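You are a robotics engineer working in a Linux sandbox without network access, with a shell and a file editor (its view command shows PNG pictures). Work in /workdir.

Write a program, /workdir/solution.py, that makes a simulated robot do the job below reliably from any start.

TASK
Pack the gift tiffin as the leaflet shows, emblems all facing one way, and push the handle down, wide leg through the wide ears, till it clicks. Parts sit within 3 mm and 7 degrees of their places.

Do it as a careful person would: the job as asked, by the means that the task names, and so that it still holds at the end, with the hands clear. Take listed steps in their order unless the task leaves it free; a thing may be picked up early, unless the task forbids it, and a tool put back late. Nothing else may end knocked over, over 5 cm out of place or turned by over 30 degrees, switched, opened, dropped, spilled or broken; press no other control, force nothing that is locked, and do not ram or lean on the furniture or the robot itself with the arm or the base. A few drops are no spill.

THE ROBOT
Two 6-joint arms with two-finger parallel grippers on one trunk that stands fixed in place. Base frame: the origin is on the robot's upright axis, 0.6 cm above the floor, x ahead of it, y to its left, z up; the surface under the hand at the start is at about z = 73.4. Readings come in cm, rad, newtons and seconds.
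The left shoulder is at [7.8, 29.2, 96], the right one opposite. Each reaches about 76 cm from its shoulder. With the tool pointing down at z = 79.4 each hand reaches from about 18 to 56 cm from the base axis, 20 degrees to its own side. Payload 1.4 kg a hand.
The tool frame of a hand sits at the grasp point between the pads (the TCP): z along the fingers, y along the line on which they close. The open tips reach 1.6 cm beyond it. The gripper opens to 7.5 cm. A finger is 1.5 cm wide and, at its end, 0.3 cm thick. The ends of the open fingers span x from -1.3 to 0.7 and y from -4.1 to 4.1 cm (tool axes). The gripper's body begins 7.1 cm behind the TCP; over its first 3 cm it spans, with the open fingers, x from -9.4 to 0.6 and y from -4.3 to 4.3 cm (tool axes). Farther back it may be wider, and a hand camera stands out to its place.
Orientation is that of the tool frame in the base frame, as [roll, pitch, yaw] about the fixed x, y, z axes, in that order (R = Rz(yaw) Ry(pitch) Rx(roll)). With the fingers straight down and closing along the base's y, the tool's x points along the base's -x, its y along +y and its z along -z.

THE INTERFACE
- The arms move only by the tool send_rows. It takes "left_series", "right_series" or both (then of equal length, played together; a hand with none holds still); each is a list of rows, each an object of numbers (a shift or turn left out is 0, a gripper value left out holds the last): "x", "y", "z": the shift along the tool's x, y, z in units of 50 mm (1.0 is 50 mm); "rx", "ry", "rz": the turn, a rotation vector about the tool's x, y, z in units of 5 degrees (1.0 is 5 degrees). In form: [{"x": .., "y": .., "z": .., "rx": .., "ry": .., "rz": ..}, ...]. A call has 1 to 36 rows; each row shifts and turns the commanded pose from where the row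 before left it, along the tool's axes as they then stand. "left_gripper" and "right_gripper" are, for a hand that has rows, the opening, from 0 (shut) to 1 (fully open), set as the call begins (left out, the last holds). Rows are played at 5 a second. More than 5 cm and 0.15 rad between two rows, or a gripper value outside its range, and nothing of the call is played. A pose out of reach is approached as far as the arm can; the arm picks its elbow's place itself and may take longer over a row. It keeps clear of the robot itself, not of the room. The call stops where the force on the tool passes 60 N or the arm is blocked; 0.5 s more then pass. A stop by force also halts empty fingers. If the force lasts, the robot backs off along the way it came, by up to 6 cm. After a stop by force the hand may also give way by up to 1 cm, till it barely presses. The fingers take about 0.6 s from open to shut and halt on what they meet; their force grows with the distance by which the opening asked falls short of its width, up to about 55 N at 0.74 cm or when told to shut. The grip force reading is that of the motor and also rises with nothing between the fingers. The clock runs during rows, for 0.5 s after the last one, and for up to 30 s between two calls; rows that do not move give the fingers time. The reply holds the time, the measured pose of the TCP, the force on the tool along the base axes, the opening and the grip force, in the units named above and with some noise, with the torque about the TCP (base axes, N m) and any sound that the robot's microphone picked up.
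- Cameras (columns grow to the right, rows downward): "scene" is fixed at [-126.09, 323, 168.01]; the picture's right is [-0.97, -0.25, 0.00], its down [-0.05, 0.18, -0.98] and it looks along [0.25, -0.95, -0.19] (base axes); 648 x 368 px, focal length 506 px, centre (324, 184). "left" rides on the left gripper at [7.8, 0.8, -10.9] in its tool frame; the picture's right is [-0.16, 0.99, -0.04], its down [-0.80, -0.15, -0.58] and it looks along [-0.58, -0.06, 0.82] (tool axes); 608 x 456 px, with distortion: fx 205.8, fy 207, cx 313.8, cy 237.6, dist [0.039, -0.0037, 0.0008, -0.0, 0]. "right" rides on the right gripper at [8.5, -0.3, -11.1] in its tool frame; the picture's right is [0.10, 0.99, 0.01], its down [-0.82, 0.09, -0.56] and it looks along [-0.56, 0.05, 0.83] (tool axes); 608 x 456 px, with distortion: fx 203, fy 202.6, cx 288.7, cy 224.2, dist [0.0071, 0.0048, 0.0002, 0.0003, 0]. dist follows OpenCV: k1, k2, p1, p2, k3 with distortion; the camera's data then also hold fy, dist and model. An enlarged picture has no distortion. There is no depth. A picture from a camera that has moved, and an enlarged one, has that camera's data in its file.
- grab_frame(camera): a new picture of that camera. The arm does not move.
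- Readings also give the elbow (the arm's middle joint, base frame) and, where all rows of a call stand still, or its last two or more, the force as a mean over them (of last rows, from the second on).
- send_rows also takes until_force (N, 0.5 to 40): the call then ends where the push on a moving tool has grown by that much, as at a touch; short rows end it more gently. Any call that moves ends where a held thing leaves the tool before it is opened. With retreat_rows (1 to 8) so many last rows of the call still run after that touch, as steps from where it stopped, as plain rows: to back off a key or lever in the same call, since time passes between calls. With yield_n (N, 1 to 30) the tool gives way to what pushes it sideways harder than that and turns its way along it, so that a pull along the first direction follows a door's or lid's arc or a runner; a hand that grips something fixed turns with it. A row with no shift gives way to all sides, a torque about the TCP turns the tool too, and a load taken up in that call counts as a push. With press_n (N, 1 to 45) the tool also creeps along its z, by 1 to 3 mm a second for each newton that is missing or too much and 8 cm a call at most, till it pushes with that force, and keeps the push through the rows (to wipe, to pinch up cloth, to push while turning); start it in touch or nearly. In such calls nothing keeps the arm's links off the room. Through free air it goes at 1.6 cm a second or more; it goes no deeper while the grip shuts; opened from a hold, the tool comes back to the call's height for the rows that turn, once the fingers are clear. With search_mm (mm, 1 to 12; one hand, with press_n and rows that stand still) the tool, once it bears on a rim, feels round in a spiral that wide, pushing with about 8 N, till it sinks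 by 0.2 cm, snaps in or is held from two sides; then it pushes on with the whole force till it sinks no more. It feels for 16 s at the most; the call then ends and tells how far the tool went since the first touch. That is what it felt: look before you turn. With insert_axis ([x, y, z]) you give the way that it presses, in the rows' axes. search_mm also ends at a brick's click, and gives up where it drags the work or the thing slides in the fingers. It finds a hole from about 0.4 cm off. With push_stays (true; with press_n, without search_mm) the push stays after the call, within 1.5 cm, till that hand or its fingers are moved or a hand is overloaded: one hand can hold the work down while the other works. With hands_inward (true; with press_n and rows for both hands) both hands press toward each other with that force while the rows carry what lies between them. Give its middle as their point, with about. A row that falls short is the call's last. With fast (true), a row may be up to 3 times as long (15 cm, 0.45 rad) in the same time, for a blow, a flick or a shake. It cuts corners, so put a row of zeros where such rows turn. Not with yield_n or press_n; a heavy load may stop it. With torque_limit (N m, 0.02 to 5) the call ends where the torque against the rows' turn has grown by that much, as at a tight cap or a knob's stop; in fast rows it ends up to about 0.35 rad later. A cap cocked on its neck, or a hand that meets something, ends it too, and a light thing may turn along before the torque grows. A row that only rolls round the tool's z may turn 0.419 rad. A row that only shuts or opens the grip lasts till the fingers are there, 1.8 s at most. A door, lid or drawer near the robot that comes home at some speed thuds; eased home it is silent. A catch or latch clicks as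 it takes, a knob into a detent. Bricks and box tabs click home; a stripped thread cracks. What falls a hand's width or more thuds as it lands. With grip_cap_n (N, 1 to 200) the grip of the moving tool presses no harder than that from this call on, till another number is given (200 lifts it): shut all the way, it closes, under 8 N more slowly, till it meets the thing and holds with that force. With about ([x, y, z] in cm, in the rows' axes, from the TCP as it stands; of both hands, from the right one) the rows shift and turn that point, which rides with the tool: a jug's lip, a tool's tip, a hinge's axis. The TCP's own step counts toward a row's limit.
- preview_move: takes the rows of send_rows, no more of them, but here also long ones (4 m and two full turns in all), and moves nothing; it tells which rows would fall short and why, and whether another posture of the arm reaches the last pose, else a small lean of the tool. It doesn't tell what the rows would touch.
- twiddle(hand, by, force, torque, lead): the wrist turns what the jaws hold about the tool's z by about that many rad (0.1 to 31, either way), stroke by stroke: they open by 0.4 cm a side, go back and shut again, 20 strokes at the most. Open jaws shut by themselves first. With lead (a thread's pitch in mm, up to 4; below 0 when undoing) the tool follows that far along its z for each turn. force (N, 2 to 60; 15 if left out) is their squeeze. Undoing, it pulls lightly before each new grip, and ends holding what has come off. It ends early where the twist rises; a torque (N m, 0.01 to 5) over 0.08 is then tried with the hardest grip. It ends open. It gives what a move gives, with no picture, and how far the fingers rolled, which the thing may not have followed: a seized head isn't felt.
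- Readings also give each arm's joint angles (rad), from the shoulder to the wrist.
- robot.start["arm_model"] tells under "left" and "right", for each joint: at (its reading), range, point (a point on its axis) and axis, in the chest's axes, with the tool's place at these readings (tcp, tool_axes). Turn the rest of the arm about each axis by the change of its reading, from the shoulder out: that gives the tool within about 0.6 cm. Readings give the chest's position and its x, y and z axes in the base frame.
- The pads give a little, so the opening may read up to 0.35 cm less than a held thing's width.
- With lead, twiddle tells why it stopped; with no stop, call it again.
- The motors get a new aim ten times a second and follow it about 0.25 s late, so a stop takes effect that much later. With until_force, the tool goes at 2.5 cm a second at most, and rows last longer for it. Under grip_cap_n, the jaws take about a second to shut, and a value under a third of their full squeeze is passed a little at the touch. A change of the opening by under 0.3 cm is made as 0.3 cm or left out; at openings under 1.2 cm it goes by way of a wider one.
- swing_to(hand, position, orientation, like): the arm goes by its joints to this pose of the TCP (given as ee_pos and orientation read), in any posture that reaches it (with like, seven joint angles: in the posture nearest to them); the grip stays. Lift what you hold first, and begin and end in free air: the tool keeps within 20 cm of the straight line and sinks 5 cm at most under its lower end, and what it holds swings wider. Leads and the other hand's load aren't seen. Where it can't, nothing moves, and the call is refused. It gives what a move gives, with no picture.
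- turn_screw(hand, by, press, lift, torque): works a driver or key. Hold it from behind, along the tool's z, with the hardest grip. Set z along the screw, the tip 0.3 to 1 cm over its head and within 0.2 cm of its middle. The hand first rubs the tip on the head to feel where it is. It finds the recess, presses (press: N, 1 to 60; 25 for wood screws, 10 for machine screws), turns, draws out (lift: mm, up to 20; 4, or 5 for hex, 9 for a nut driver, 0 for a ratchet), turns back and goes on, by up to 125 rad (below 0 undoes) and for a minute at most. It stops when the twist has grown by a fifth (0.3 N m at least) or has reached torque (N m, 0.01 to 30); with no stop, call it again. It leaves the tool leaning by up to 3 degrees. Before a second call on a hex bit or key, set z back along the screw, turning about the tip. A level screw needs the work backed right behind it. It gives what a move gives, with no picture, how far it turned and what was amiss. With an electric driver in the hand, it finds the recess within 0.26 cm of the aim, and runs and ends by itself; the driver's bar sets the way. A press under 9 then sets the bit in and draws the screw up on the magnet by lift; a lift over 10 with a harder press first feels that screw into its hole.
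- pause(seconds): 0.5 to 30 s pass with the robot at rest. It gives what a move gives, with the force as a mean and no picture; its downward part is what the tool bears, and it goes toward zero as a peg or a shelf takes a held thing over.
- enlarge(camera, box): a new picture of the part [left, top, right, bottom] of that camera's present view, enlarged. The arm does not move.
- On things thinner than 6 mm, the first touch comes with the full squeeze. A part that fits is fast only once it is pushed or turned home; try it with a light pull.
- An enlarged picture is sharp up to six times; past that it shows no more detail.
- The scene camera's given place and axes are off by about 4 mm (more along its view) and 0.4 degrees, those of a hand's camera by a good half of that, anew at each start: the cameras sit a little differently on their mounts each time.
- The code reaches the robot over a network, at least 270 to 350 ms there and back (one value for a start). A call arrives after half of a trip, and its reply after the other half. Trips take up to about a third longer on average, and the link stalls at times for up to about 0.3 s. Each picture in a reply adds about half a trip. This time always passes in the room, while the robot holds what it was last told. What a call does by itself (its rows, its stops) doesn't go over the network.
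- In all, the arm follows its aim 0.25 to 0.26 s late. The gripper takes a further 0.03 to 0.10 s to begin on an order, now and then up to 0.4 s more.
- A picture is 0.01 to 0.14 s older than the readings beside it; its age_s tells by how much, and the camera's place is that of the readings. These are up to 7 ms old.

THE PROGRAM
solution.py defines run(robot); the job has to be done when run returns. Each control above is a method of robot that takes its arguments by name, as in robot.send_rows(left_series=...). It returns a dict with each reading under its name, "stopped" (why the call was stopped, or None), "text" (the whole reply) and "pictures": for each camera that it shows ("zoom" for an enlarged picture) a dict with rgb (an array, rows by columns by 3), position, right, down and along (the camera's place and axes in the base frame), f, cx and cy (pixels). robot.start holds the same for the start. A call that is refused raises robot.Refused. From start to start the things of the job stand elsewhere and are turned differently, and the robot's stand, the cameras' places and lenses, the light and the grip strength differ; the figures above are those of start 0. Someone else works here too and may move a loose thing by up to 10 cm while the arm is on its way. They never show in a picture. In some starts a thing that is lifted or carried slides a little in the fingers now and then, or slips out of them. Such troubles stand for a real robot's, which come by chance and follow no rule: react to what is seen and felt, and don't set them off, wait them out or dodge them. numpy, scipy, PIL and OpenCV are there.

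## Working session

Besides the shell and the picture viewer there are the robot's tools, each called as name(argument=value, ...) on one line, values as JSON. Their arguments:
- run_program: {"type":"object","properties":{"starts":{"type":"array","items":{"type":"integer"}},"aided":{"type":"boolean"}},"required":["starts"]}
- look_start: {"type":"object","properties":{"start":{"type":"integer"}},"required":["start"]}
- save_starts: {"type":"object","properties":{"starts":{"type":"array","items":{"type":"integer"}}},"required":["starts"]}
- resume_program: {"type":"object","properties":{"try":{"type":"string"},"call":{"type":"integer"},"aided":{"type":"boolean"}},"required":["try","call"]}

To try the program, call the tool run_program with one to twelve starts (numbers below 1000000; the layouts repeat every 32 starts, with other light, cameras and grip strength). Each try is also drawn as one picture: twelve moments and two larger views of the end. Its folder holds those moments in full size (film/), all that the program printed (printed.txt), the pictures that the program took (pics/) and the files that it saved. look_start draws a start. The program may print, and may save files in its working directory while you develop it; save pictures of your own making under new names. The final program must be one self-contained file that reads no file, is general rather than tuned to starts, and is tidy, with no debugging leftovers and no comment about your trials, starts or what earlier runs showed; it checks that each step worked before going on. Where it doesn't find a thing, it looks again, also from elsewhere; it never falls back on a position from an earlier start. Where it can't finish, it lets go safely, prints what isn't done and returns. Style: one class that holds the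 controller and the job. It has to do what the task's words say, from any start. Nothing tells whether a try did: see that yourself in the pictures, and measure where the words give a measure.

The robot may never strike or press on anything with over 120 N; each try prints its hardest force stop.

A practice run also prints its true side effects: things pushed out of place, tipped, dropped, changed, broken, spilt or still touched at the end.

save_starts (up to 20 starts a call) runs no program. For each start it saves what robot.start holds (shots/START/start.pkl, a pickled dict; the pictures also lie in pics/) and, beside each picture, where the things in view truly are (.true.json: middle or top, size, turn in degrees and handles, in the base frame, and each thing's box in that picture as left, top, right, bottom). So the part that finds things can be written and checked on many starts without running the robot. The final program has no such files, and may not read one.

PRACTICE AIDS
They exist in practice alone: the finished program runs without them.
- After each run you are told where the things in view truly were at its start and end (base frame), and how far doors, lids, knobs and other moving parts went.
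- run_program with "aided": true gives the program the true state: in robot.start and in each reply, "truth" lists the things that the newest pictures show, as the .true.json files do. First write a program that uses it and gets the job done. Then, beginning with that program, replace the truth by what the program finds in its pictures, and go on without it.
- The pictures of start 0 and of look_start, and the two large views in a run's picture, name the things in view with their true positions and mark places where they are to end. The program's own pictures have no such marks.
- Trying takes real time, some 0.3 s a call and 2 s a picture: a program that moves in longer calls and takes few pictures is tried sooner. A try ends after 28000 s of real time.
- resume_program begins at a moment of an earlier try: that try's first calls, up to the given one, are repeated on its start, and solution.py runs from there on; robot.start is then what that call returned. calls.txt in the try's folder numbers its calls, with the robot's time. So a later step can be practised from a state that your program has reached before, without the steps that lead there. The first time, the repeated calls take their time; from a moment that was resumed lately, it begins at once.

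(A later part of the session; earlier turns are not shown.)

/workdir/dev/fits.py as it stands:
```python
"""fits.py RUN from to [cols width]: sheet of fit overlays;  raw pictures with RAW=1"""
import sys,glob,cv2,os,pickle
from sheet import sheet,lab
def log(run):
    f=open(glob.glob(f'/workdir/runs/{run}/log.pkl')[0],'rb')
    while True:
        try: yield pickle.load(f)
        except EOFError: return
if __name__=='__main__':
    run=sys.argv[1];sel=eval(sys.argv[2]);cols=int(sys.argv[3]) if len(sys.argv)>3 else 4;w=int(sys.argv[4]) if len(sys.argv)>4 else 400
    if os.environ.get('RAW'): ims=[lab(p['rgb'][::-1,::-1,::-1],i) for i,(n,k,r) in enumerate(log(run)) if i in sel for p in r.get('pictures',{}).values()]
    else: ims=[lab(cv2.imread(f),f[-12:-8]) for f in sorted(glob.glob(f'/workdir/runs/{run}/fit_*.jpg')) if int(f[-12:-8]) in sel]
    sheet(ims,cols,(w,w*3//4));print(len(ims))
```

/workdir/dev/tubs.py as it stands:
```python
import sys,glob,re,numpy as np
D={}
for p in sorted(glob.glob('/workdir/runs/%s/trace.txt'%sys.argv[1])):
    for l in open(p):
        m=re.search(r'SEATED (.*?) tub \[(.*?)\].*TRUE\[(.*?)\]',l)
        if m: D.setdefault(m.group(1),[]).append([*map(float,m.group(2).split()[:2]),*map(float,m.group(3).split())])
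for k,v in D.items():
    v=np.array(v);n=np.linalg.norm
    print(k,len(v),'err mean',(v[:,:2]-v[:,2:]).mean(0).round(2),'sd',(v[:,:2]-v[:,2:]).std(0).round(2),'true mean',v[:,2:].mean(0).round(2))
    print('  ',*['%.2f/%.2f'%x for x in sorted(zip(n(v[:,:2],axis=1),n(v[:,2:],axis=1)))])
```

View /workdir/v/a.png

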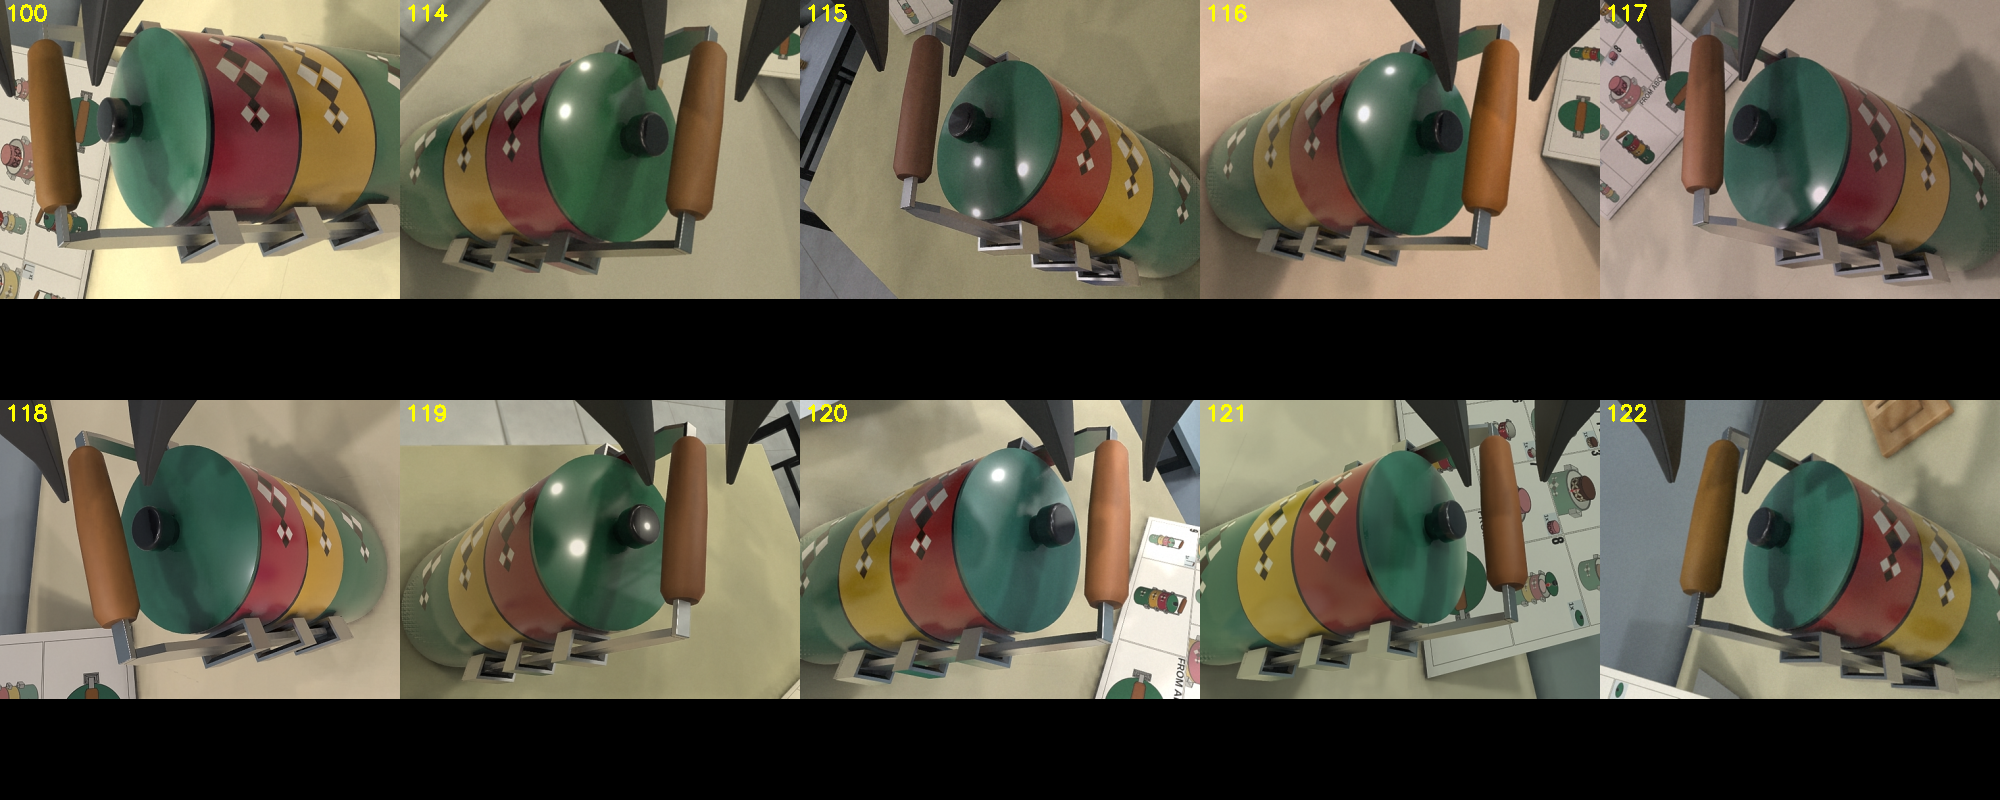

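run_program(starts=[123,124,125,126,127,128,129,130,131,133,134,135])

```text
start 123: the program ran to its end; ended at 896 s after 421 calls; force stops 0; side effects: none; picture: runs/044_start123/film.png
truly, at the start (base frame, cm): deep tiffin tin middle [42.6, 11.4, 77.4], turned 175.0 degrees; choco cookie tub middle [32.9, -25.2, 75.3], turned -24.0 degrees; choco cookie tub middle [50.0, -36.4, 75.3], turned -136.0 degrees; yellow tiffin tin middle [68.3, 15.5, 76.1], turned -7.0 degrees; cheese cookie tub middle [64.8, -11.2, 75.3], turned -130.0 degrees; red tiffin tin middle [49.8, 25.1, 76.1], turned 3.0 degrees; jam cookie tub middle [50.9, -25.9, 75.3], turned -75.0 degrees; tiffin lid middle [45.4, -9.5, 75.2], turned -103.0 degrees; tiffin handle middle [63.4, -29.2, 82.8], turned -155.0 degrees
truly, at the end (base frame, cm): deep tiffin tin middle [41.4, 5.3, 77.4], turned -74.0 degrees; choco cookie tub middle [41.4, 5.4, 78.8], turned -8.0 degrees; choco cookie tub middle [41.6, 5.4, 75.7], turned -122.0 degrees; yellow tiffin tin middle [41.4, 5.3, 82.9], turned -74.0 degrees; red tiffin tin middle [41.4, 5.2, 87.1], turned -75.0 degrees; jam cookie tub middle [41.4, 5.3, 87.0], turned -32.0 degrees; tiffin lid middle [41.4, 5.2, 90.4], turned -86.0 degrees; tiffin handle middle [41.4, 5.3, 87.1], turned -74.0 degrees
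The tiffin is packed.

start 124: the program ran to its end; ended at 661 s after 342 calls; force stops 0; side effects: none; picture: runs/044_start124/film.png
truly, at the start (base frame, cm): deep tiffin tin middle [52.8, 36.9, 78.3], turned -20.0 degrees; choco cookie tub middle [38.2, 2.6, 76.1], turned 148.0 degrees; choco cookie tub middle [28.6, -9.5, 76.1], turned -7.0 degrees; yellow tiffin tin middle [52.1, 55.2, 76.9], turned -77.0 degrees; cheese cookie tub middle [53.1, 24.2, 76.1], turned -10.0 degrees; red tiffin tin middle [35.5, 64.7, 76.9], turned 63.0 degrees; jam cookie tub middle [43.2, -11.3, 76.1], turned 125.0 degrees; tiffin lid middle [33.1, 50.2, 76.0], turned -159.0 degrees; tiffin handle middle [57.3, 4.0, 83.6], turned -86.0 degrees; handle stand middle [57.6, 4.0, 76.6], turned -86.0 degrees
truly, at the end (base frame, cm): deep tiffin tin middle [36.1, 15.7, 78.3], turned -64.0 degrees; choco cookie tub middle [36.1, 15.7, 79.6], turned 167.0 degrees; choco cookie tub middle [36.1, 15.7, 76.6], turned 30.0 degrees; yellow tiffin tin middle [36.0, 15.7, 83.8], turned -65.0 degrees; red tiffin tin middle [36.0, 15.7, 87.9], turned -65.0 degrees; jam cookie tub middle [36.0, 15.7, 87.8], turned 144.0 degrees; tiffin lid middle [36.0, 15.7, 91.2], turned 128.0 degrees; tiffin handle middle [36.1, 15.7, 88.0], turned -66.0 degrees
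The tiffin is packed.

start 125: the program ran to its end; ended at 770 s after 393 calls; force stops 0; side effects: none; picture: runs/044_start125/film.png
truly, at the start (base frame, cm): deep tiffin tin middle [56.0, 33.4, 78.0], turned -166.0 degrees; choco cookie tub middle [31.4, 27.7, 75.7], turned -179.0 degrees; choco cookie tub middle [42.6, 26.8, 75.7], turned -124.0 degrees; yellow tiffin tin middle [42.7, 43.6, 76.6], turned 161.0 degrees; cheese cookie tub middle [41.3, 14.5, 75.7], turned -170.0 degrees; red tiffin tin middle [39.6, 63.1, 76.6], turned -15.0 degrees; jam cookie tub middle [40.3, 4.8, 75.7], turned -60.0 degrees; tiffin lid middle [26.3, 62.8, 75.7], turned 10.0 degrees; tiffin handle middle [63.6, 8.4, 83.5], turned -73.0 degrees
truly, at the end (base frame, cm): deep tiffin tin middle [28.8, 49.1, 78.0], turned -20.0 degrees; choco cookie tub middle [28.9, 49.2, 79.4], turned -79.0 degrees; choco cookie tub middle [28.7, 49.1, 76.2], turned -64.0 degrees; yellow tiffin tin middle [28.7, 49.1, 83.7], turned -20.0 degrees; cheese cookie tub middle [28.8, 49.1, 83.6], turned -103.0 degrees; red tiffin tin middle [28.7, 49.1, 88.0], turned -20.0 degrees; jam cookie tub middle [28.8, 49.2, 87.9], turned 23.0 degrees; tiffin lid middle [28.7, 49.1, 91.3], turned 1.0 degrees; tiffin handle middle [28.8, 49.1, 88.0], turned -21.0 degrees; leaflet middle [63.4, 70.2, 87.2], turned -82.0 degrees
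The tiffin is packed.

start 126: the program ran to its end; ended at 909 s after 424 calls; force stops 0; side effects: none; picture: runs/044_start126/film.png
truly, at the start (base frame, cm): deep tiffin tin middle [36.9, 11.6, 78.4], turned -21.0 degrees; choco cookie tub middle [32.0, -10.4, 76.1], turned 65.0 degrees; choco cookie tub middle [49.1, -3.6, 76.1], turned -33.0 degrees; yellow tiffin tin middle [37.7, 29.5, 77.0], turned -163.0 degrees; cheese cookie tub middle [34.6, -1.3, 76.1], turned -69.0 degrees; red tiffin tin middle [59.1, 23.1, 77.0], turned -169.0 degrees; jam cookie tub middle [39.6, -13.2, 76.1], turned 177.0 degrees; tiffin lid middle [42.4, 47.3, 76.0], turned 90.0 degrees; tiffin handle middle [56.5, -19.7, 84.1], turned -86.0 degrees; handle stand middle [56.8, -19.7, 76.6], turned -86.0 degrees
truly, at the end (base frame, cm): deep tiffin tin middle [38.6, 8.0, 78.4], turned -69.0 degrees; choco cookie tub middle [38.6, 8.0, 76.6], turned -45.0 degrees; yellow tiffin tin middle [38.6, 7.9, 84.2], turned -69.0 degrees; cheese cookie tub middle [38.7, 8.0, 84.1], turned -79.0 degrees; red tiffin tin middle [38.5, 7.9, 88.7], turned -70.0 degrees; jam cookie tub middle [38.6, 7.8, 88.6], turned -166.0 degrees; tiffin lid middle [38.5, 7.8, 92.1], turned 37.0 degrees; tiffin handle middle [38.6, 8.0, 88.7], turned -70.0 degrees
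Trouble: the first choco tub is not where it was
The tiffin is packed.

start 127: the program ran to its end; ended at 698 s after 370 calls; force stops 0; side effects: none; picture: runs/044_start127/film.png
truly, at the start (base frame, cm): deep tiffin tin middle [42.4, 20.5, 77.0], turned -137.0 degrees; choco cookie tub middle [34.7, 32.0, 74.7], turned 25.0 degrees; choco cookie tub middle [55.6, 20.8, 74.7], turned 152.0 degrees; yellow tiffin tin middle [29.6, 46.1, 75.6], turned 50.0 degrees; cheese cookie tub middle [45.0, 6.1, 74.7], turned -75.0 degrees; red tiffin tin middle [42.9, 65.3, 75.6], turned -110.0 degrees; jam cookie tub middle [52.3, -7.8, 74.7], turned -127.0 degrees; tiffin lid middle [48.0, 39.4, 74.7], turned -50.0 degrees; tiffin handle middle [67.5, 10.7, 82.4], turned -99.0 degrees
truly, at the end (base frame, cm): deep tiffin tin middle [42.4, 20.5, 77.0], turned -137.0 degrees; choco cookie tub middle [42.6, 20.5, 75.2], turned 12.0 degrees; choco cookie tub middle [42.4, 20.5, 78.3], turned 149.0 degrees; yellow tiffin tin middle [42.4, 20.4, 82.6], turned -137.0 degrees; cheese cookie tub middle [42.4, 20.5, 82.5], turned -59.0 degrees; red tiffin tin middle [42.3, 20.4, 86.8], turned -137.0 degrees; jam cookie tub middle [42.3, 20.4, 86.8], turned -110.0 degrees; tiffin lid middle [42.3, 20.4, 90.2], turned -76.0 degrees; tiffin handle middle [42.4, 20.5, 86.9], turned -137.0 degrees; leaflet middle [63.8, 63.6, 85.8], turned -73.0 degrees
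The tiffin is packed.

start 128: the program ran to its end; ended at 894 s after 431 calls; force stops 0; side effects: none; picture: runs/044_start128/film.png
truly, at the start (base frame, cm): deep tiffin tin middle [44.9, 11.5, 77.2], turned -83.0 degrees; choco cookie tub middle [45.3, -6.3, 75.0], turned -150.0 degrees; choco cookie tub middle [48.6, -25.1, 75.0], turned -126.0 degrees; yellow tiffin tin middle [52.6, 61.6, 75.8], turned 147.0 degrees; cheese cookie tub middle [62.3, 20.3, 75.0], turned -90.0 degrees; red tiffin tin middle [37.1, 44.8, 75.8], turned 34.0 degrees; jam cookie tub middle [38.2, 28.2, 75.0], turned -88.0 degrees; tiffin lid middle [53.4, 41.3, 74.9], turned -103.0 degrees; tiffin handle middle [66.5, -5.1, 82.6], turned -94.0 degrees
truly, at the end (base frame, cm): deep tiffin tin middle [41.4, 11.2, 77.2], turned -40.0 degrees; choco cookie tub middle [41.5, 11.2, 75.4], turned -132.0 degrees; choco cookie tub middle [41.4, 11.2, 78.5], turned -75.0 degrees; yellow tiffin tin middle [41.5, 11.1, 82.7], turned -40.0 degrees; cheese cookie tub middle [41.3, 11.2, 82.6], turned -99.0 degrees; red tiffin tin middle [41.4, 11.1, 86.9], turned -41.0 degrees; jam cookie tub middle [41.5, 11.0, 86.8], turned -117.0 degrees; tiffin lid middle [41.4, 11.1, 90.2], turned -144.0 degrees; tiffin handle middle [41.4, 11.2, 87.0], turned -40.0 degrees
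The tiffin is packed.

start 129: the program ran to its end; ended at 791 s after 407 calls; force stops 0; side effects: none; picture: runs/044_start129/film.png
truly, at the start (base frame, cm): deep tiffin tin middle [34.6, 22.2, 78.5], turned -25.0 degrees; choco cookie tub middle [34.0, -2.8, 76.4], turned 168.0 degrees; choco cookie tub middle [51.0, 12.0, 76.4], turned -50.0 degrees; yellow tiffin tin middle [31.9, 37.8, 77.2], turned -46.0 degrees; cheese cookie tub middle [40.1, -18.3, 76.4], turned 124.0 degrees; red tiffin tin middle [29.4, 52.6, 77.2], turned -118.0 degrees; jam cookie tub middle [60.7, -2.0, 76.4], turned -87.0 degrees; tiffin lid middle [44.4, 50.8, 76.3], turned 76.0 degrees; tiffin handle middle [50.4, -6.5, 83.9], turned -82.0 degrees; handle stand middle [50.7, -6.5, 76.8], turned -82.0 degrees
truly, at the end (base frame, cm): deep tiffin tin middle [33.3, 10.2, 78.5], turned -62.0 degrees; choco cookie tub middle [33.3, 10.3, 76.8], turned 177.0 degrees; choco cookie tub middle [33.2, 10.2, 79.9], turned -61.0 degrees; yellow tiffin tin middle [33.2, 10.2, 84.0], turned -62.0 degrees; cheese cookie tub middle [33.3, 10.2, 83.9], turned 161.0 degrees; red tiffin tin middle [33.2, 10.2, 88.2], turned -62.0 degrees; jam cookie tub middle [33.2, 10.2, 88.1], turned -77.0 degrees; tiffin lid middle [33.2, 10.2, 91.5], turned 5.0 degrees; tiffin handle middle [33.3, 10.2, 88.2], turned -61.0 degrees; leaflet middle [67.0, 52.8, 88.6], turned -83.0 degrees
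The tiffin is packed.

start 130: the program ran to its end; ended at 772 s after 357 calls; force stops 0; side effects: none; picture: runs/044_start130/film.png
truly, at the start (base frame, cm): deep tiffin tin middle [29.3, 27.6, 77.3], turned -121.0 degrees; choco cookie tub middle [39.6, -18.9, 75.1], turned -100.0 degrees; choco cookie tub middle [56.3, 28.9, 75.1], turned -154.0 degrees; yellow tiffin tin middle [26.6, 45.5, 76.0], turned 82.0 degrees; cheese cookie tub middle [41.3, -4.5, 75.1], turned 63.0 degrees; red tiffin tin middle [27.9, 70.4, 76.0], turned -94.0 degrees; jam cookie tub middle [40.0, 14.0, 75.1], turned 64.0 degrees; tiffin lid middle [42.3, 45.1, 75.1], turned 115.0 degrees; tiffin handle middle [56.0, 12.4, 82.7], turned -84.0 degrees; handle stand middle [56.3, 12.4, 75.6], turned -84.0 degrees
truly, at the end (base frame, cm): deep tiffin tin middle [34.4, 3.9, 77.3], turned -133.0 degrees; choco cookie tub middle [34.4, 3.9, 75.6], turned -44.0 degrees; choco cookie tub middle [34.5, 3.9, 78.7], turned 162.0 degrees; yellow tiffin tin middle [34.4, 3.9, 82.9], turned -132.0 degrees; cheese cookie tub middle [34.5, 4.0, 82.8], turned -1.0 degrees; red tiffin tin middle [34.3, 4.0, 87.1], turned -132.0 degrees; jam cookie tub middle [34.4, 3.9, 87.0], turned 131.0 degrees; tiffin lid middle [34.3, 4.0, 90.4], turned 41.0 degrees; tiffin handle middle [34.4, 3.9, 87.1], turned -132.0 degrees; leaflet middle [61.4, 65.4, 86.9], turned -85.0 degrees
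Trouble: the first choco tub is not where it was
The tiffin is packed.

start 131: the program ran to its end; ended at 825 s after 377 calls; force stops 0; side effects: none; picture: runs/044_start131/film.png
truly, at the start (base frame, cm): deep tiffin tin middle [52.0, 35.3, 77.2], turned 114.0 degrees; choco cookie tub middle [35.9, 29.3, 75.1], turned -75.0 degrees; choco cookie tub middle [48.1, -1.7, 75.1], turned -33.0 degrees; yellow tiffin tin middle [37.9, 54.4, 75.9], turned -8.0 degrees; cheese cookie tub middle [40.1, -8.1, 75.1], turned 117.0 degrees; red tiffin tin middle [53.9, 54.2, 75.9], turned -158.0 degrees; jam cookie tub middle [55.2, 11.6, 75.1], turned 115.0 degrees; tiffin lid middle [36.6, 69.6, 75.1], turned -139.0 degrees; tiffin handle middle [60.2, -4.1, 82.5], turned -50.0 degrees; handle stand middle [60.5, -3.9, 75.6], turned -50.0 degrees
truly, at the end (base frame, cm): deep tiffin tin middle [38.6, 7.5, 77.2], turned -11.0 degrees; choco cookie tub middle [38.8, 7.4, 75.6], turned -106.0 degrees; choco cookie tub middle [38.6, 7.5, 78.5], turned 7.0 degrees; yellow tiffin tin middle [38.6, 7.5, 82.6], turned -11.0 degrees; cheese cookie tub middle [38.6, 7.6, 82.5], turned 134.0 degrees; red tiffin tin middle [38.5, 7.5, 86.7], turned -11.0 degrees; jam cookie tub middle [38.5, 7.5, 86.6], turned 94.0 degrees; tiffin lid middle [38.5, 7.5, 89.9], turned 140.0 degrees; tiffin handle middle [38.6, 7.5, 86.7], turned -12.0 degrees
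The tiffin is packed.

start 133: the program ran to its end; ended at 751 s after 365 calls; force stops 0; side effects: none; picture: runs/044_start133/film.png
truly, at the start (base frame, cm): deep tiffin tin middle [40.5, 17.2, 78.0], turned 45.0 degrees; choco cookie tub middle [48.5, -5.8, 75.8], turned -88.0 degrees; yellow tiffin tin middle [30.1, 38.5, 76.7], turned 31.0 degrees; cheese cookie tub middle [55.0, -31.2, 75.8], turned -61.0 degrees; red tiffin tin middle [42.8, 54.9, 76.7], turned 100.0 degrees; jam cookie tub middle [35.2, 2.1, 75.8], turned 17.0 degrees; tiffin lid middle [26.5, 57.8, 75.8], turned -71.0 degrees; tiffin handle middle [64.2, -4.7, 83.4], turned -117.0 degrees
truly, at the end (base frame, cm): deep tiffin tin middle [33.6, 15.5, 78.0], turned -61.0 degrees; choco cookie tub middle [33.5, 15.6, 76.3], turned -71.0 degrees; yellow tiffin tin middle [33.6, 15.4, 83.6], turned -62.0 degrees; red tiffin tin middle [33.6, 15.5, 87.8], turned -62.0 degrees; jam cookie tub middle [33.6, 15.6, 87.7], turned 3.0 degrees; tiffin lid middle [33.5, 15.5, 91.1], turned -154.0 degrees; tiffin handle middle [33.6, 15.5, 87.9], turned -62.0 degrees
The tiffin is packed.

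start 134: the program ran to its end; ended at 964 s after 460 calls; force stops 0; side effects: none; picture: runs/044_start134/film.png
truly, at the start (base frame, cm): deep tiffin tin middle [53.8, 19.7, 77.5], turned -120.0 degrees; choco cookie tub middle [48.7, 2.2, 75.2], turned 20.0 degrees; choco cookie tub middle [39.7, -25.9, 75.2], turned -2.0 degrees; yellow tiffin tin middle [59.0, 36.6, 76.1], turned 0.0 degrees; cheese cookie tub middle [35.2, 4.7, 75.2], turned 11.0 degrees; red tiffin tin middle [47.1, 53.7, 76.1], turned 96.0 degrees; jam cookie tub middle [64.5, -15.7, 75.2], turned 168.0 degrees; tiffin lid middle [40.9, 25.9, 75.1], turned 166.0 degrees; tiffin handle middle [46.8, -14.1, 83.2], turned -127.0 degrees; handle stand middle [47.0, -14.3, 75.7], turned -127.0 degrees
truly, at the end (base frame, cm): deep tiffin tin middle [36.9, -6.7, 77.5], turned -81.0 degrees; choco cookie tub middle [36.9, -6.6, 75.7], turned -1.0 degrees; choco cookie tub middle [37.0, -6.6, 78.9], turned -22.0 degrees; yellow tiffin tin middle [36.8, -6.7, 83.3], turned -81.0 degrees; cheese cookie tub middle [36.9, -6.6, 83.2], turned 30.0 degrees; red tiffin tin middle [36.8, -6.6, 87.8], turned -81.0 degrees; jam cookie tub middle [36.9, -6.7, 87.7], turned -167.0 degrees; tiffin lid middle [36.7, -6.6, 91.2], turned 116.0 degrees; tiffin handle middle [36.9, -6.7, 87.8], turned -82.0 degrees
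The tiffin is packed.

start 135: the program ran to its end; ended at 808 s after 396 calls; force stops 0; side effects: none; picture: runs/044_start135/film.png
truly, at the start (base frame, cm): deep tiffin tin middle [28.2, 13.9, 78.1], turned -134.0 degrees; choco cookie tub middle [51.6, 8.7, 75.8], turned 18.0 degrees; choco cookie tub middle [70.4, 10.3, 75.8], turned 48.0 degrees; yellow tiffin tin middle [46.6, 22.9, 76.7], turned 27.0 degrees; cheese cookie tub middle [29.6, -24.0, 75.8], turned 66.0 degrees; red tiffin tin middle [31.9, 52.6, 76.7], turned -53.0 degrees; jam cookie tub middle [40.5, 3.6, 75.8], turned -99.0 degrees; tiffin lid middle [22.0, 35.4, 75.7], turned 55.0 degrees; tiffin handle middle [42.8, -18.0, 83.7], turned -105.0 degrees; handle stand middle [43.1, -18.1, 76.3], turned -105.0 degrees
truly, at the end (base frame, cm): deep tiffin tin middle [27.6, 1.2, 78.1], turned -65.0 degrees; choco cookie tub middle [27.7, 1.3, 76.3], turned -6.0 degrees; choco cookie tub middle [27.5, 1.2, 79.5], turned 1.0 degrees; yellow tiffin tin middle [27.6, 1.1, 83.9], turned -65.0 degrees; cheese cookie tub middle [27.7, 1.3, 83.8], turned 78.0 degrees; red tiffin tin middle [27.6, 1.1, 88.3], turned -65.0 degrees; jam cookie tub middle [27.6, 1.1, 88.2], turned -123.0 degrees; tiffin lid middle [27.6, 1.2, 91.8], turned -71.0 degrees; tiffin handle middle [27.6, 1.2, 88.4], turned -65.0 degrees; handle stand middle [42.9, -18.0, 76.3], turned -105.0 degrees
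Trouble: the first choco tub is not where it was
Trouble: the second choco tub stands otherwise than planned for
The tiffin is packed.
```

```bash
cd /workdir && for g in "03[5-9]*" "04[0-2]*"; do python3 dev/tubs.py "$g" | grep -v "^   "; done; cat dev/bias.py | head -40; cat dev/track.py | head -20; cat dev/st.py
```

```text
first choco 54 err mean [-0.   -0.02] sd [0.04 0.04] true mean [0.   0.04]
second choco 41 err mean [ 0.03 -0.  ] sd [0.05 0.04] true mean [-0.   -0.01]
cheese 36 err mean [-0.01 -0.04] sd [0.06 0.07] true mean [0.04 0.04]
jam 37 err mean [-0.03 -0.02] sd [0.05 0.06] true mean [0.02 0.03]
first choco 26 err mean [-0.   -0.05] sd [0.06 0.06] true mean [0.   0.03]
second choco 27 err mean [ 0.02 -0.01] sd [0.05 0.05] true mean [0.02 0.01]
cheese 20 err mean [ 0. -0.] sd [0.07 0.05] true mean [-0.    0.01]
jam 20 err mean [-0.02 -0.01] sd [0.06 0.05] true mean [0.03 0.  ]
from track import *
import glob,os
A=[]
for d in sorted(glob.glob('/workdir/runs/'+sys.argv[1])):
    run=os.path.basename(d)
    if not os.path.exists(d+'/log.pkl'): continue
    last={};first={}
    for n,(name,k,r) in enumerate(log(run)):
        T=r.get('truth') or []
        if isinstance(T,dict): T=T['things']
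        if not r.get('pictures'): continue
        g=lambda w:[t for t in T if w in t['name']]
        for a,b in (('yellow','deep'),('red','yellow'),('lid','red')):
            if g(a) and g(b):
                v=np.subtract(g(a)[0]['centre'],g(b)[0]['centre'])
                if np.hypot(*v[:2])<1 and v[2]<{'yellow':6.1,'red':4.6,'lid':3.7}[a]:
                    y=np.radians(g(b)[0]['yaw']);R=np.array([[np.cos(y),np.sin(y)],[-np.sin(y),np.cos(y)]])
                    last[a]=R@v[:2]; first.setdefault(a,R@v[:2]); yaw=g(b)[0]['yaw']
    if len(last)==3: A.append([yaw,*np.ravel(list(first.values())),*np.ravel(list(last.values()))])
A=np.array(A);np.set_printoptions(precision=2,suppress=True,linewidth=150)
for m in (A[:,0]>0,A[:,0]<0): print(m.sum(),A[m].mean(0),'\n ',A[m].std(0))
import sys,pickle,numpy as np
def log(run):
    f=open('/workdir/runs/%s/log.pkl'%run,'rb')
    while 1:
        try: yield pickle.load(f)
        except EOFError: return
if __name__=='__main__':
    last=None
    for n,(name,k,r) in enumerate(log(sys.argv[1])):
        T=r.get('truth') or []
        if isinstance(T,dict): T=T['things']
        if not r.get('pictures') or n<int(sys.argv[3]): continue
        s=[(t['name'][:4],t['centre'],t['yaw'],t['tilt']) for t in T if any(w in t['name'] for w in sys.argv[2].split(','))]
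        s=' '.join('%s%s y%d t%s'%x for x in s)
        if s!=last: print(n,int(r.get('clock',0)),s)
        last=s
from lib import *
from fits import log
import lib
def state(run,call):
    f=[f for f in sorted(glob.glob(f'/workdir/runs/{run}/state_*.pkl')) if int(f[-8:-4])<=call][-1]
    job=TiffinPacker.__new__(TiffinPacker);u=pickle.Unpickler(open(f,'rb'));u.persistent_load=lambda n:vars(lib)[n];vars(job).update(u.load());return job
def view_at(job,L,call):
    n,k,r=L[call];arm=job.arms[k['camera']=='right'];job.reading=[r for n,k,r in L[:call] if 'clock' in r][-1]
    job.robot=Record(enlarge=lambda **k:r);return job.picture(arm)
```

```bash
cd /workdir && cmp solution.py runs/044_start135/solution.py && cmp solution.py runs/043_start100/solution.py && echo same; ls runs | tail -2
```

```text
same
044_start134
044_start135
```

run_program(starts=[136,137,138,139,140,141,142,143,144,145])

```text
start 136: the program ran to its end; ended at 920 s after 453 calls; force stops 0; side effects: none; picture: runs/045_start136/film.png
truly, at the start (base frame, cm): deep tiffin tin middle [41.9, 6.5, 77.8], turned 133.0 degrees; choco cookie tub middle [59.1, -0.8, 75.6], turned -10.0 degrees; choco cookie tub middle [48.9, -5.0, 75.6], turned 68.0 degrees; yellow tiffin tin middle [38.2, 48.8, 76.4], turned -178.0 degrees; cheese cookie tub middle [38.4, -7.7, 75.6], turned 96.0 degrees; red tiffin tin middle [35.0, 27.3, 76.4], turned -102.0 degrees; jam cookie tub middle [30.2, 4.6, 75.6], turned 10.0 degrees; tiffin lid middle [50.6, 25.3, 75.5], turned 145.0 degrees; tiffin handle middle [62.1, -15.8, 83.2], turned -137.0 degrees
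truly, at the end (base frame, cm): deep tiffin tin middle [42.1, 11.5, 77.8], turned -147.0 degrees; choco cookie tub middle [42.0, 11.6, 76.1], turned 37.0 degrees; choco cookie tub middle [42.1, 11.5, 79.1], turned 77.0 degrees; yellow tiffin tin middle [42.0, 11.4, 83.4], turned -147.0 degrees; cheese cookie tub middle [42.1, 11.5, 83.3], turned 115.0 degrees; red tiffin tin middle [42.0, 11.5, 87.6], turned -147.0 degrees; jam cookie tub middle [42.1, 11.4, 87.5], turned 80.0 degrees; tiffin lid middle [42.1, 11.6, 90.9], turned 124.0 degrees; tiffin handle middle [42.1, 11.5, 87.6], turned -148.0 degrees
The tiffin is packed.

start 137: the program ran to its end; ended at 828 s after 411 calls; force stops 0; side effects: none; picture: runs/045_start137/film.png
truly, at the start (base frame, cm): deep tiffin tin middle [57.0, 16.8, 78.5], turned 86.0 degrees; choco cookie tub middle [34.5, 15.4, 76.2], turned -90.0 degrees; choco cookie tub middle [53.6, -8.1, 76.2], turned -165.0 degrees; yellow tiffin tin middle [36.6, 32.3, 77.1], turned -69.0 degrees; cheese cookie tub middle [42.5, 5.3, 76.2], turned -75.0 degrees; red tiffin tin middle [33.9, 54.2, 77.1], turned 68.0 degrees; jam cookie tub middle [41.6, -7.0, 76.2], turned -27.0 degrees; tiffin lid middle [49.0, 48.4, 76.2], turned -148.0 degrees; tiffin handle middle [68.7, -7.7, 83.9], turned -100.0 degrees
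truly, at the end (base frame, cm): deep tiffin tin middle [45.0, 19.8, 78.5], turned -38.0 degrees; choco cookie tub middle [45.1, 19.9, 76.7], turned -108.0 degrees; choco cookie tub middle [45.1, 19.8, 79.8], turned -123.0 degrees; yellow tiffin tin middle [45.0, 19.8, 84.0], turned -39.0 degrees; cheese cookie tub middle [45.0, 19.7, 84.0], turned -64.0 degrees; red tiffin tin middle [44.8, 19.7, 88.3], turned -40.0 degrees; jam cookie tub middle [44.9, 19.8, 88.2], turned 5.0 degrees; tiffin lid middle [44.8, 19.7, 91.6], turned 162.0 degrees; tiffin handle middle [45.0, 19.8, 88.3], turned -40.0 degrees
The tiffin is packed.

start 138: the program ran to its end; ended at 841 s after 385 calls; force stops 0; side effects: none; picture: runs/045_start138/film.png
truly, at the start (base frame, cm): deep tiffin tin middle [53.8, 29.7, 77.3], turned -133.0 degrees; choco cookie tub middle [47.7, -12.6, 75.1], turned -177.0 degrees; choco cookie tub middle [38.7, 7.9, 75.1], turned -177.0 degrees; yellow tiffin tin middle [34.9, 50.5, 76.0], turned 119.0 degrees; cheese cookie tub middle [49.9, -1.7, 75.1], turned 107.0 degrees; red tiffin tin middle [48.2, 55.9, 76.0], turned 79.0 degrees; jam cookie tub middle [52.5, -26.5, 75.1], turned 134.0 degrees; tiffin lid middle [35.5, 68.5, 75.0], turned -125.0 degrees; tiffin handle middle [67.7, 7.9, 82.8], turned -44.0 degrees
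truly, at the end (base frame, cm): deep tiffin tin middle [37.4, 21.5, 77.3], turned -30.0 degrees; choco cookie tub middle [37.3, 21.6, 75.6], turned -143.0 degrees; choco cookie tub middle [37.4, 21.6, 78.7], turned -164.0 degrees; yellow tiffin tin middle [37.3, 21.6, 83.0], turned -30.0 degrees; cheese cookie tub middle [37.4, 21.6, 82.9], turned 137.0 degrees; red tiffin tin middle [37.3, 21.5, 87.3], turned -30.0 degrees; jam cookie tub middle [37.3, 21.7, 87.2], turned -163.0 degrees; tiffin lid middle [37.3, 21.5, 90.6], turned 157.0 degrees; tiffin handle middle [37.4, 21.5, 87.3], turned -30.0 degrees
Trouble: the cheese tub is not where it was
The tiffin is packed.

start 139: the program ran to its end; ended at 768 s after 376 calls; force stops 0; side effects: none; picture: runs/045_start139/film.png
truly, at the start (base frame, cm): deep tiffin tin middle [57.2, 21.0, 76.8], turned 67.0 degrees; choco cookie tub middle [43.3, -3.9, 74.6], turned -134.0 degrees; choco cookie tub middle [42.7, -18.0, 74.6], turned 75.0 degrees; yellow tiffin tin middle [39.6, 8.8, 75.5], turned 88.0 degrees; cheese cookie tub middle [31.3, -22.2, 74.6], turned -151.0 degrees; red tiffin tin middle [61.5, 38.9, 75.5], turned 172.0 degrees; jam cookie tub middle [61.4, -5.7, 74.6], turned 105.0 degrees; tiffin lid middle [51.2, 52.4, 74.6], turned -87.0 degrees; tiffin handle middle [54.1, -20.4, 82.1], turned -105.0 degrees; handle stand middle [54.3, -20.5, 75.1], turned -105.0 degrees
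truly, at the end (base frame, cm): deep tiffin tin middle [34.9, -10.8, 76.8], turned 6.0 degrees; choco cookie tub middle [35.0, -10.8, 75.1], turned -127.0 degrees; choco cookie tub middle [34.9, -10.8, 78.1], turned 123.0 degrees; yellow tiffin tin middle [34.8, -10.8, 82.3], turned 6.0 degrees; red tiffin tin middle [34.9, -10.9, 86.4], turned 6.0 degrees; jam cookie tub middle [35.0, -11.0, 86.3], turned 126.0 degrees; tiffin lid middle [34.9, -11.0, 89.6], turned -170.0 degrees; tiffin handle middle [34.9, -10.8, 86.4], turned 6.0 degrees
The tiffin is packed.

start 140: the program ran to its end; ended at 752 s after 355 calls; force stops 0; side effects: none; picture: runs/045_start140/film.png
truly, at the start (base frame, cm): deep tiffin tin middle [46.6, 20.2, 78.0], turned -179.0 degrees; choco cookie tub middle [29.5, 21.9, 75.7], turned 61.0 degrees; choco cookie tub middle [37.1, -19.0, 75.7], turned -58.0 degrees; yellow tiffin tin middle [32.4, 63.9, 76.6], turned 79.0 degrees; cheese cookie tub middle [37.9, 8.6, 75.7], turned -53.0 degrees; red tiffin tin middle [22.8, 44.2, 76.6], turned 162.0 degrees; jam cookie tub middle [30.0, 10.4, 75.7], turned 159.0 degrees; tiffin lid middle [40.2, 37.1, 75.7], turned 7.0 degrees; tiffin handle middle [52.9, -0.3, 83.4], turned -58.0 degrees; handle stand middle [52.7, -0.4, 76.2], turned -58.0 degrees; leaflet middle [57.8, 66.8, 86.5], turned -87.0 degrees
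truly, at the end (base frame, cm): deep tiffin tin middle [34.2, -4.4, 78.0], turned 9.0 degrees; choco cookie tub middle [34.2, -4.4, 76.2], turned 57.0 degrees; yellow tiffin tin middle [34.2, -4.5, 83.6], turned 9.0 degrees; cheese cookie tub middle [34.1, -4.5, 83.5], turned -76.0 degrees; red tiffin tin middle [34.1, -4.5, 87.9], turned 9.0 degrees; jam cookie tub middle [34.1, -4.5, 87.8], turned 154.0 degrees; tiffin lid middle [34.2, -4.5, 91.2], turned -54.0 degrees; tiffin handle middle [34.2, -4.4, 87.9], turned 8.0 degrees; leaflet middle [57.8, 66.8, 86.5], turned -87.0 degrees
The tiffin is packed.

start 141: the program ran to its end; ended at 741 s after 380 calls; force stops 0; side effects: none; picture: runs/045_start141/film.png
truly, at the start (base frame, cm): deep tiffin tin middle [40.1, 30.0, 78.4], turned 24.0 degrees; choco cookie tub middle [51.8, 9.8, 76.3], turned 180.0 degrees; choco cookie tub middle [52.4, 18.1, 76.3], turned 157.0 degrees; yellow tiffin tin middle [36.7, 59.9, 77.1], turned 89.0 degrees; cheese cookie tub middle [30.2, -5.2, 76.3], turned 132.0 degrees; red tiffin tin middle [32.0, 17.0, 77.1], turned -99.0 degrees; jam cookie tub middle [41.8, 3.0, 76.3], turned -140.0 degrees; tiffin lid middle [26.6, 47.6, 76.2], turned 24.0 degrees; tiffin handle middle [61.3, -1.5, 83.8], turned -101.0 degrees; handle stand middle [61.6, -1.6, 76.7], turned -101.0 degrees
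truly, at the end (base frame, cm): deep tiffin tin middle [40.5, 35.7, 78.4], turned -26.0 degrees; choco cookie tub middle [40.4, 35.7, 76.7], turned -137.0 degrees; choco cookie tub middle [40.5, 35.7, 79.8], turned -180.0 degrees; yellow tiffin tin middle [40.4, 35.8, 84.0], turned -27.0 degrees; cheese cookie tub middle [40.5, 35.8, 83.9], turned -155.0 degrees; red tiffin tin middle [40.4, 35.8, 88.1], turned -27.0 degrees; jam cookie tub middle [40.4, 35.7, 88.0], turned -97.0 degrees; tiffin lid middle [40.4, 35.8, 91.4], turned -33.0 degrees; tiffin handle middle [40.5, 35.7, 88.2], turned -28.0 degrees; leaflet middle [63.3, 52.1, 88.1], turned -94.0 degrees
The tiffin is packed.

start 142: the program ran to its end; ended at 960 s after 467 calls; force stops 0; side effects: none; picture: runs/045_start142/film.png
truly, at the start (base frame, cm): deep tiffin tin middle [38.2, 32.5, 77.5], turned 22.0 degrees; choco cookie tub middle [21.4, 16.0, 75.3], turned 13.0 degrees; choco cookie tub middle [35.5, 13.8, 75.3], turned 67.0 degrees; yellow tiffin tin middle [22.0, 72.6, 76.2], turned 178.0 degrees; cheese cookie tub middle [24.5, 30.8, 75.3], turned -102.0 degrees; red tiffin tin middle [16.6, 56.3, 76.2], turned 170.0 degrees; jam cookie tub middle [37.2, -6.8, 75.3], turned 45.0 degrees; tiffin lid middle [36.7, 51.5, 75.2], turned -91.0 degrees; tiffin handle middle [62.2, 14.0, 83.0], turned -126.0 degrees
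truly, at the end (base frame, cm): deep tiffin tin middle [30.1, 2.7, 77.5], turned -169.0 degrees; choco cookie tub middle [30.1, 2.7, 75.8], turned -25.0 degrees; choco cookie tub middle [30.0, 2.7, 78.9], turned 49.0 degrees; yellow tiffin tin middle [30.1, 2.7, 83.2], turned -169.0 degrees; cheese cookie tub middle [30.1, 2.6, 83.1], turned 119.0 degrees; red tiffin tin middle [30.1, 2.7, 87.5], turned -169.0 degrees; jam cookie tub middle [30.2, 2.8, 87.4], turned 115.0 degrees; tiffin lid middle [30.0, 2.7, 90.8], turned -180.0 degrees; tiffin handle middle [30.1, 2.7, 87.5], turned -168.0 degrees; leaflet middle [59.7, 62.7, 86.0], turned -72.0 degrees
The tiffin is packed.

start 143: the program ran to its end; ended at 801 s after 409 calls; force stops 0; side effects: none; picture: runs/045_start143/film.png
truly, at the start (base frame, cm): deep tiffin tin middle [48.7, 40.5, 77.1], turned -167.0 degrees; choco cookie tub middle [51.4, 18.0, 74.9], turned -59.0 degrees; choco cookie tub middle [40.8, -3.2, 74.9], turned -147.0 degrees; yellow tiffin tin middle [27.1, 48.2, 75.7], turned -54.0 degrees; cheese cookie tub middle [65.9, 21.4, 74.9], turned 167.0 degrees; red tiffin tin middle [35.4, 25.2, 75.7], turned 105.0 degrees; jam cookie tub middle [37.8, 4.9, 74.9], turned -173.0 degrees; tiffin lid middle [41.6, 65.2, 74.8], turned 75.0 degrees; tiffin handle middle [53.6, 0.7, 82.4], turned -98.0 degrees; handle stand middle [53.9, 0.6, 75.4], turned -98.0 degrees
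truly, at the end (base frame, cm): deep tiffin tin middle [43.5, 38.7, 77.1], turned -107.0 degrees; choco cookie tub middle [43.4, 38.8, 78.4], turned -26.0 degrees; choco cookie tub middle [43.5, 38.8, 75.4], turned -73.0 degrees; yellow tiffin tin middle [43.4, 38.7, 82.6], turned -108.0 degrees; cheese cookie tub middle [43.4, 38.8, 82.5], turned -160.0 degrees; red tiffin tin middle [43.5, 38.6, 86.8], turned -107.0 degrees; jam cookie tub middle [43.4, 38.7, 86.7], turned -110.0 degrees; tiffin lid middle [43.4, 38.6, 90.1], turned 48.0 degrees; tiffin handle middle [43.5, 38.7, 86.8], turned -108.0 degrees
Trouble: the deep tin is not where it was
The tiffin is packed.

start 144: the program ran to its end; ended at 744 s after 399 calls; force stops 0; side effects: none; picture: runs/045_start144/film.png
truly, at the start (base frame, cm): deep tiffin tin middle [54.4, 26.3, 77.2], turned 11.0 degrees; choco cookie tub middle [31.2, 21.8, 74.9], turned -174.0 degrees; choco cookie tub middle [66.0, 15.1, 74.9], turned 125.0 degrees; yellow tiffin tin middle [51.7, 45.2, 75.8], turned -58.0 degrees; cheese cookie tub middle [44.6, -8.4, 74.9], turned 24.0 degrees; red tiffin tin middle [28.7, 34.6, 75.8], turned -22.0 degrees; jam cookie tub middle [30.6, 14.0, 74.9], turned -74.0 degrees; tiffin lid middle [35.5, 57.7, 74.9], turned 39.0 degrees; tiffin handle middle [48.3, 4.2, 82.6], turned -58.0 degrees; handle stand middle [48.6, 4.4, 75.4], turned -58.0 degrees
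truly, at the end (base frame, cm): deep tiffin tin middle [43.5, 30.1, 77.2], turned -32.0 degrees; choco cookie tub middle [43.5, 30.1, 75.4], turned -124.0 degrees; choco cookie tub middle [43.6, 30.0, 78.5], turned 145.0 degrees; yellow tiffin tin middle [43.4, 30.1, 82.8], turned -32.0 degrees; cheese cookie tub middle [43.5, 30.1, 82.7], turned 54.0 degrees; red tiffin tin middle [43.3, 30.0, 87.1], turned -32.0 degrees; jam cookie tub middle [43.3, 30.0, 87.0], turned -28.0 degrees; tiffin lid middle [43.3, 29.9, 90.5], turned -1.0 degrees; tiffin handle middle [43.5, 30.1, 87.1], turned -32.0 degrees
Trouble: the jam tub is not where it was
The tiffin is packed.

start 145: the program ran to its end; ended at 888 s after 438 calls; force stops 0; side effects: none; picture: runs/045_start145/film.png
truly, at the start (base frame, cm): deep tiffin tin middle [25.6, 23.4, 76.9], turned 55.0 degrees; choco cookie tub middle [55.3, 18.6, 74.6], turned -173.0 degrees; choco cookie tub middle [40.8, 20.0, 74.6], turned -19.0 degrees; yellow tiffin tin middle [42.8, 54.5, 75.5], turned 96.0 degrees; cheese cookie tub middle [43.8, -10.3, 74.6], turned -58.0 degrees; red tiffin tin middle [24.4, 49.4, 75.5], turned -97.0 degrees; jam cookie tub middle [29.2, -2.6, 74.6], turned -157.0 degrees; tiffin lid middle [40.1, 32.5, 74.6], turned 1.0 degrees; tiffin handle middle [53.3, -3.4, 82.4], turned -82.0 degrees; handle stand middle [53.6, -3.3, 75.1], turned -82.0 degrees
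truly, at the end (base frame, cm): deep tiffin tin middle [29.8, 11.3, 76.9], turned -29.0 degrees; choco cookie tub middle [29.8, 11.3, 75.1], turned 161.0 degrees; choco cookie tub middle [29.8, 11.4, 78.3], turned -45.0 degrees; yellow tiffin tin middle [29.7, 11.3, 82.6], turned -30.0 degrees; cheese cookie tub middle [29.6, 11.3, 82.5], turned -25.0 degrees; red tiffin tin middle [29.7, 11.3, 86.8], turned -29.0 degrees; jam cookie tub middle [29.6, 11.2, 86.8], turned -153.0 degrees; tiffin lid middle [29.7, 11.3, 90.2], turned -35.0 degrees; tiffin handle middle [29.8, 11.3, 86.9], turned -29.0 degrees; leaflet middle [63.5, 55.0, 87.0], turned -83.0 degrees
The tiffin is packed.
```

```bash
cd /workdir && export OMP_NUM_THREADS=1 && cmp solution.py runs/045_start145/solution.py && echo same && python3 - <<'E'
import glob,cv2,numpy as np,json
tiles=[]
for d in sorted(glob.glob('runs/04[45]*')):
    im=cv2.imread(sorted(glob.glob(d+'/pics/*zoom.png'))[-2])[::-1,::-1]
    t=np.ascontiguousarray(cv2.resize(im,(264,198),interpolation=cv2.INTER_AREA))
    cv2.putText(t,d[-3:],(5,20),0,.6,(0,255,255),2);tiles.append(t)
tiles+=[0*t]*2
cv2.imwrite('v/a.png',np.vstack([np.hstack(tiles[k:k+6]) for k in range(0,24,6)]))
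print(open(sorted(glob.glob('runs/045_start139/pics/*.json'))[60]).read()[:600])
E
```

```text
same
{"position": [28.62, -33.9, 90.02], "right": [-0.9845, 0.1597, -0.0719], "down": [0.0203, 0.5123, 0.8585], "along": [0.1738, 0.8438, -0.5076], "f": 792.2, "cx": 312.7, "cy": 332.2, "age_s": 0.037}
```

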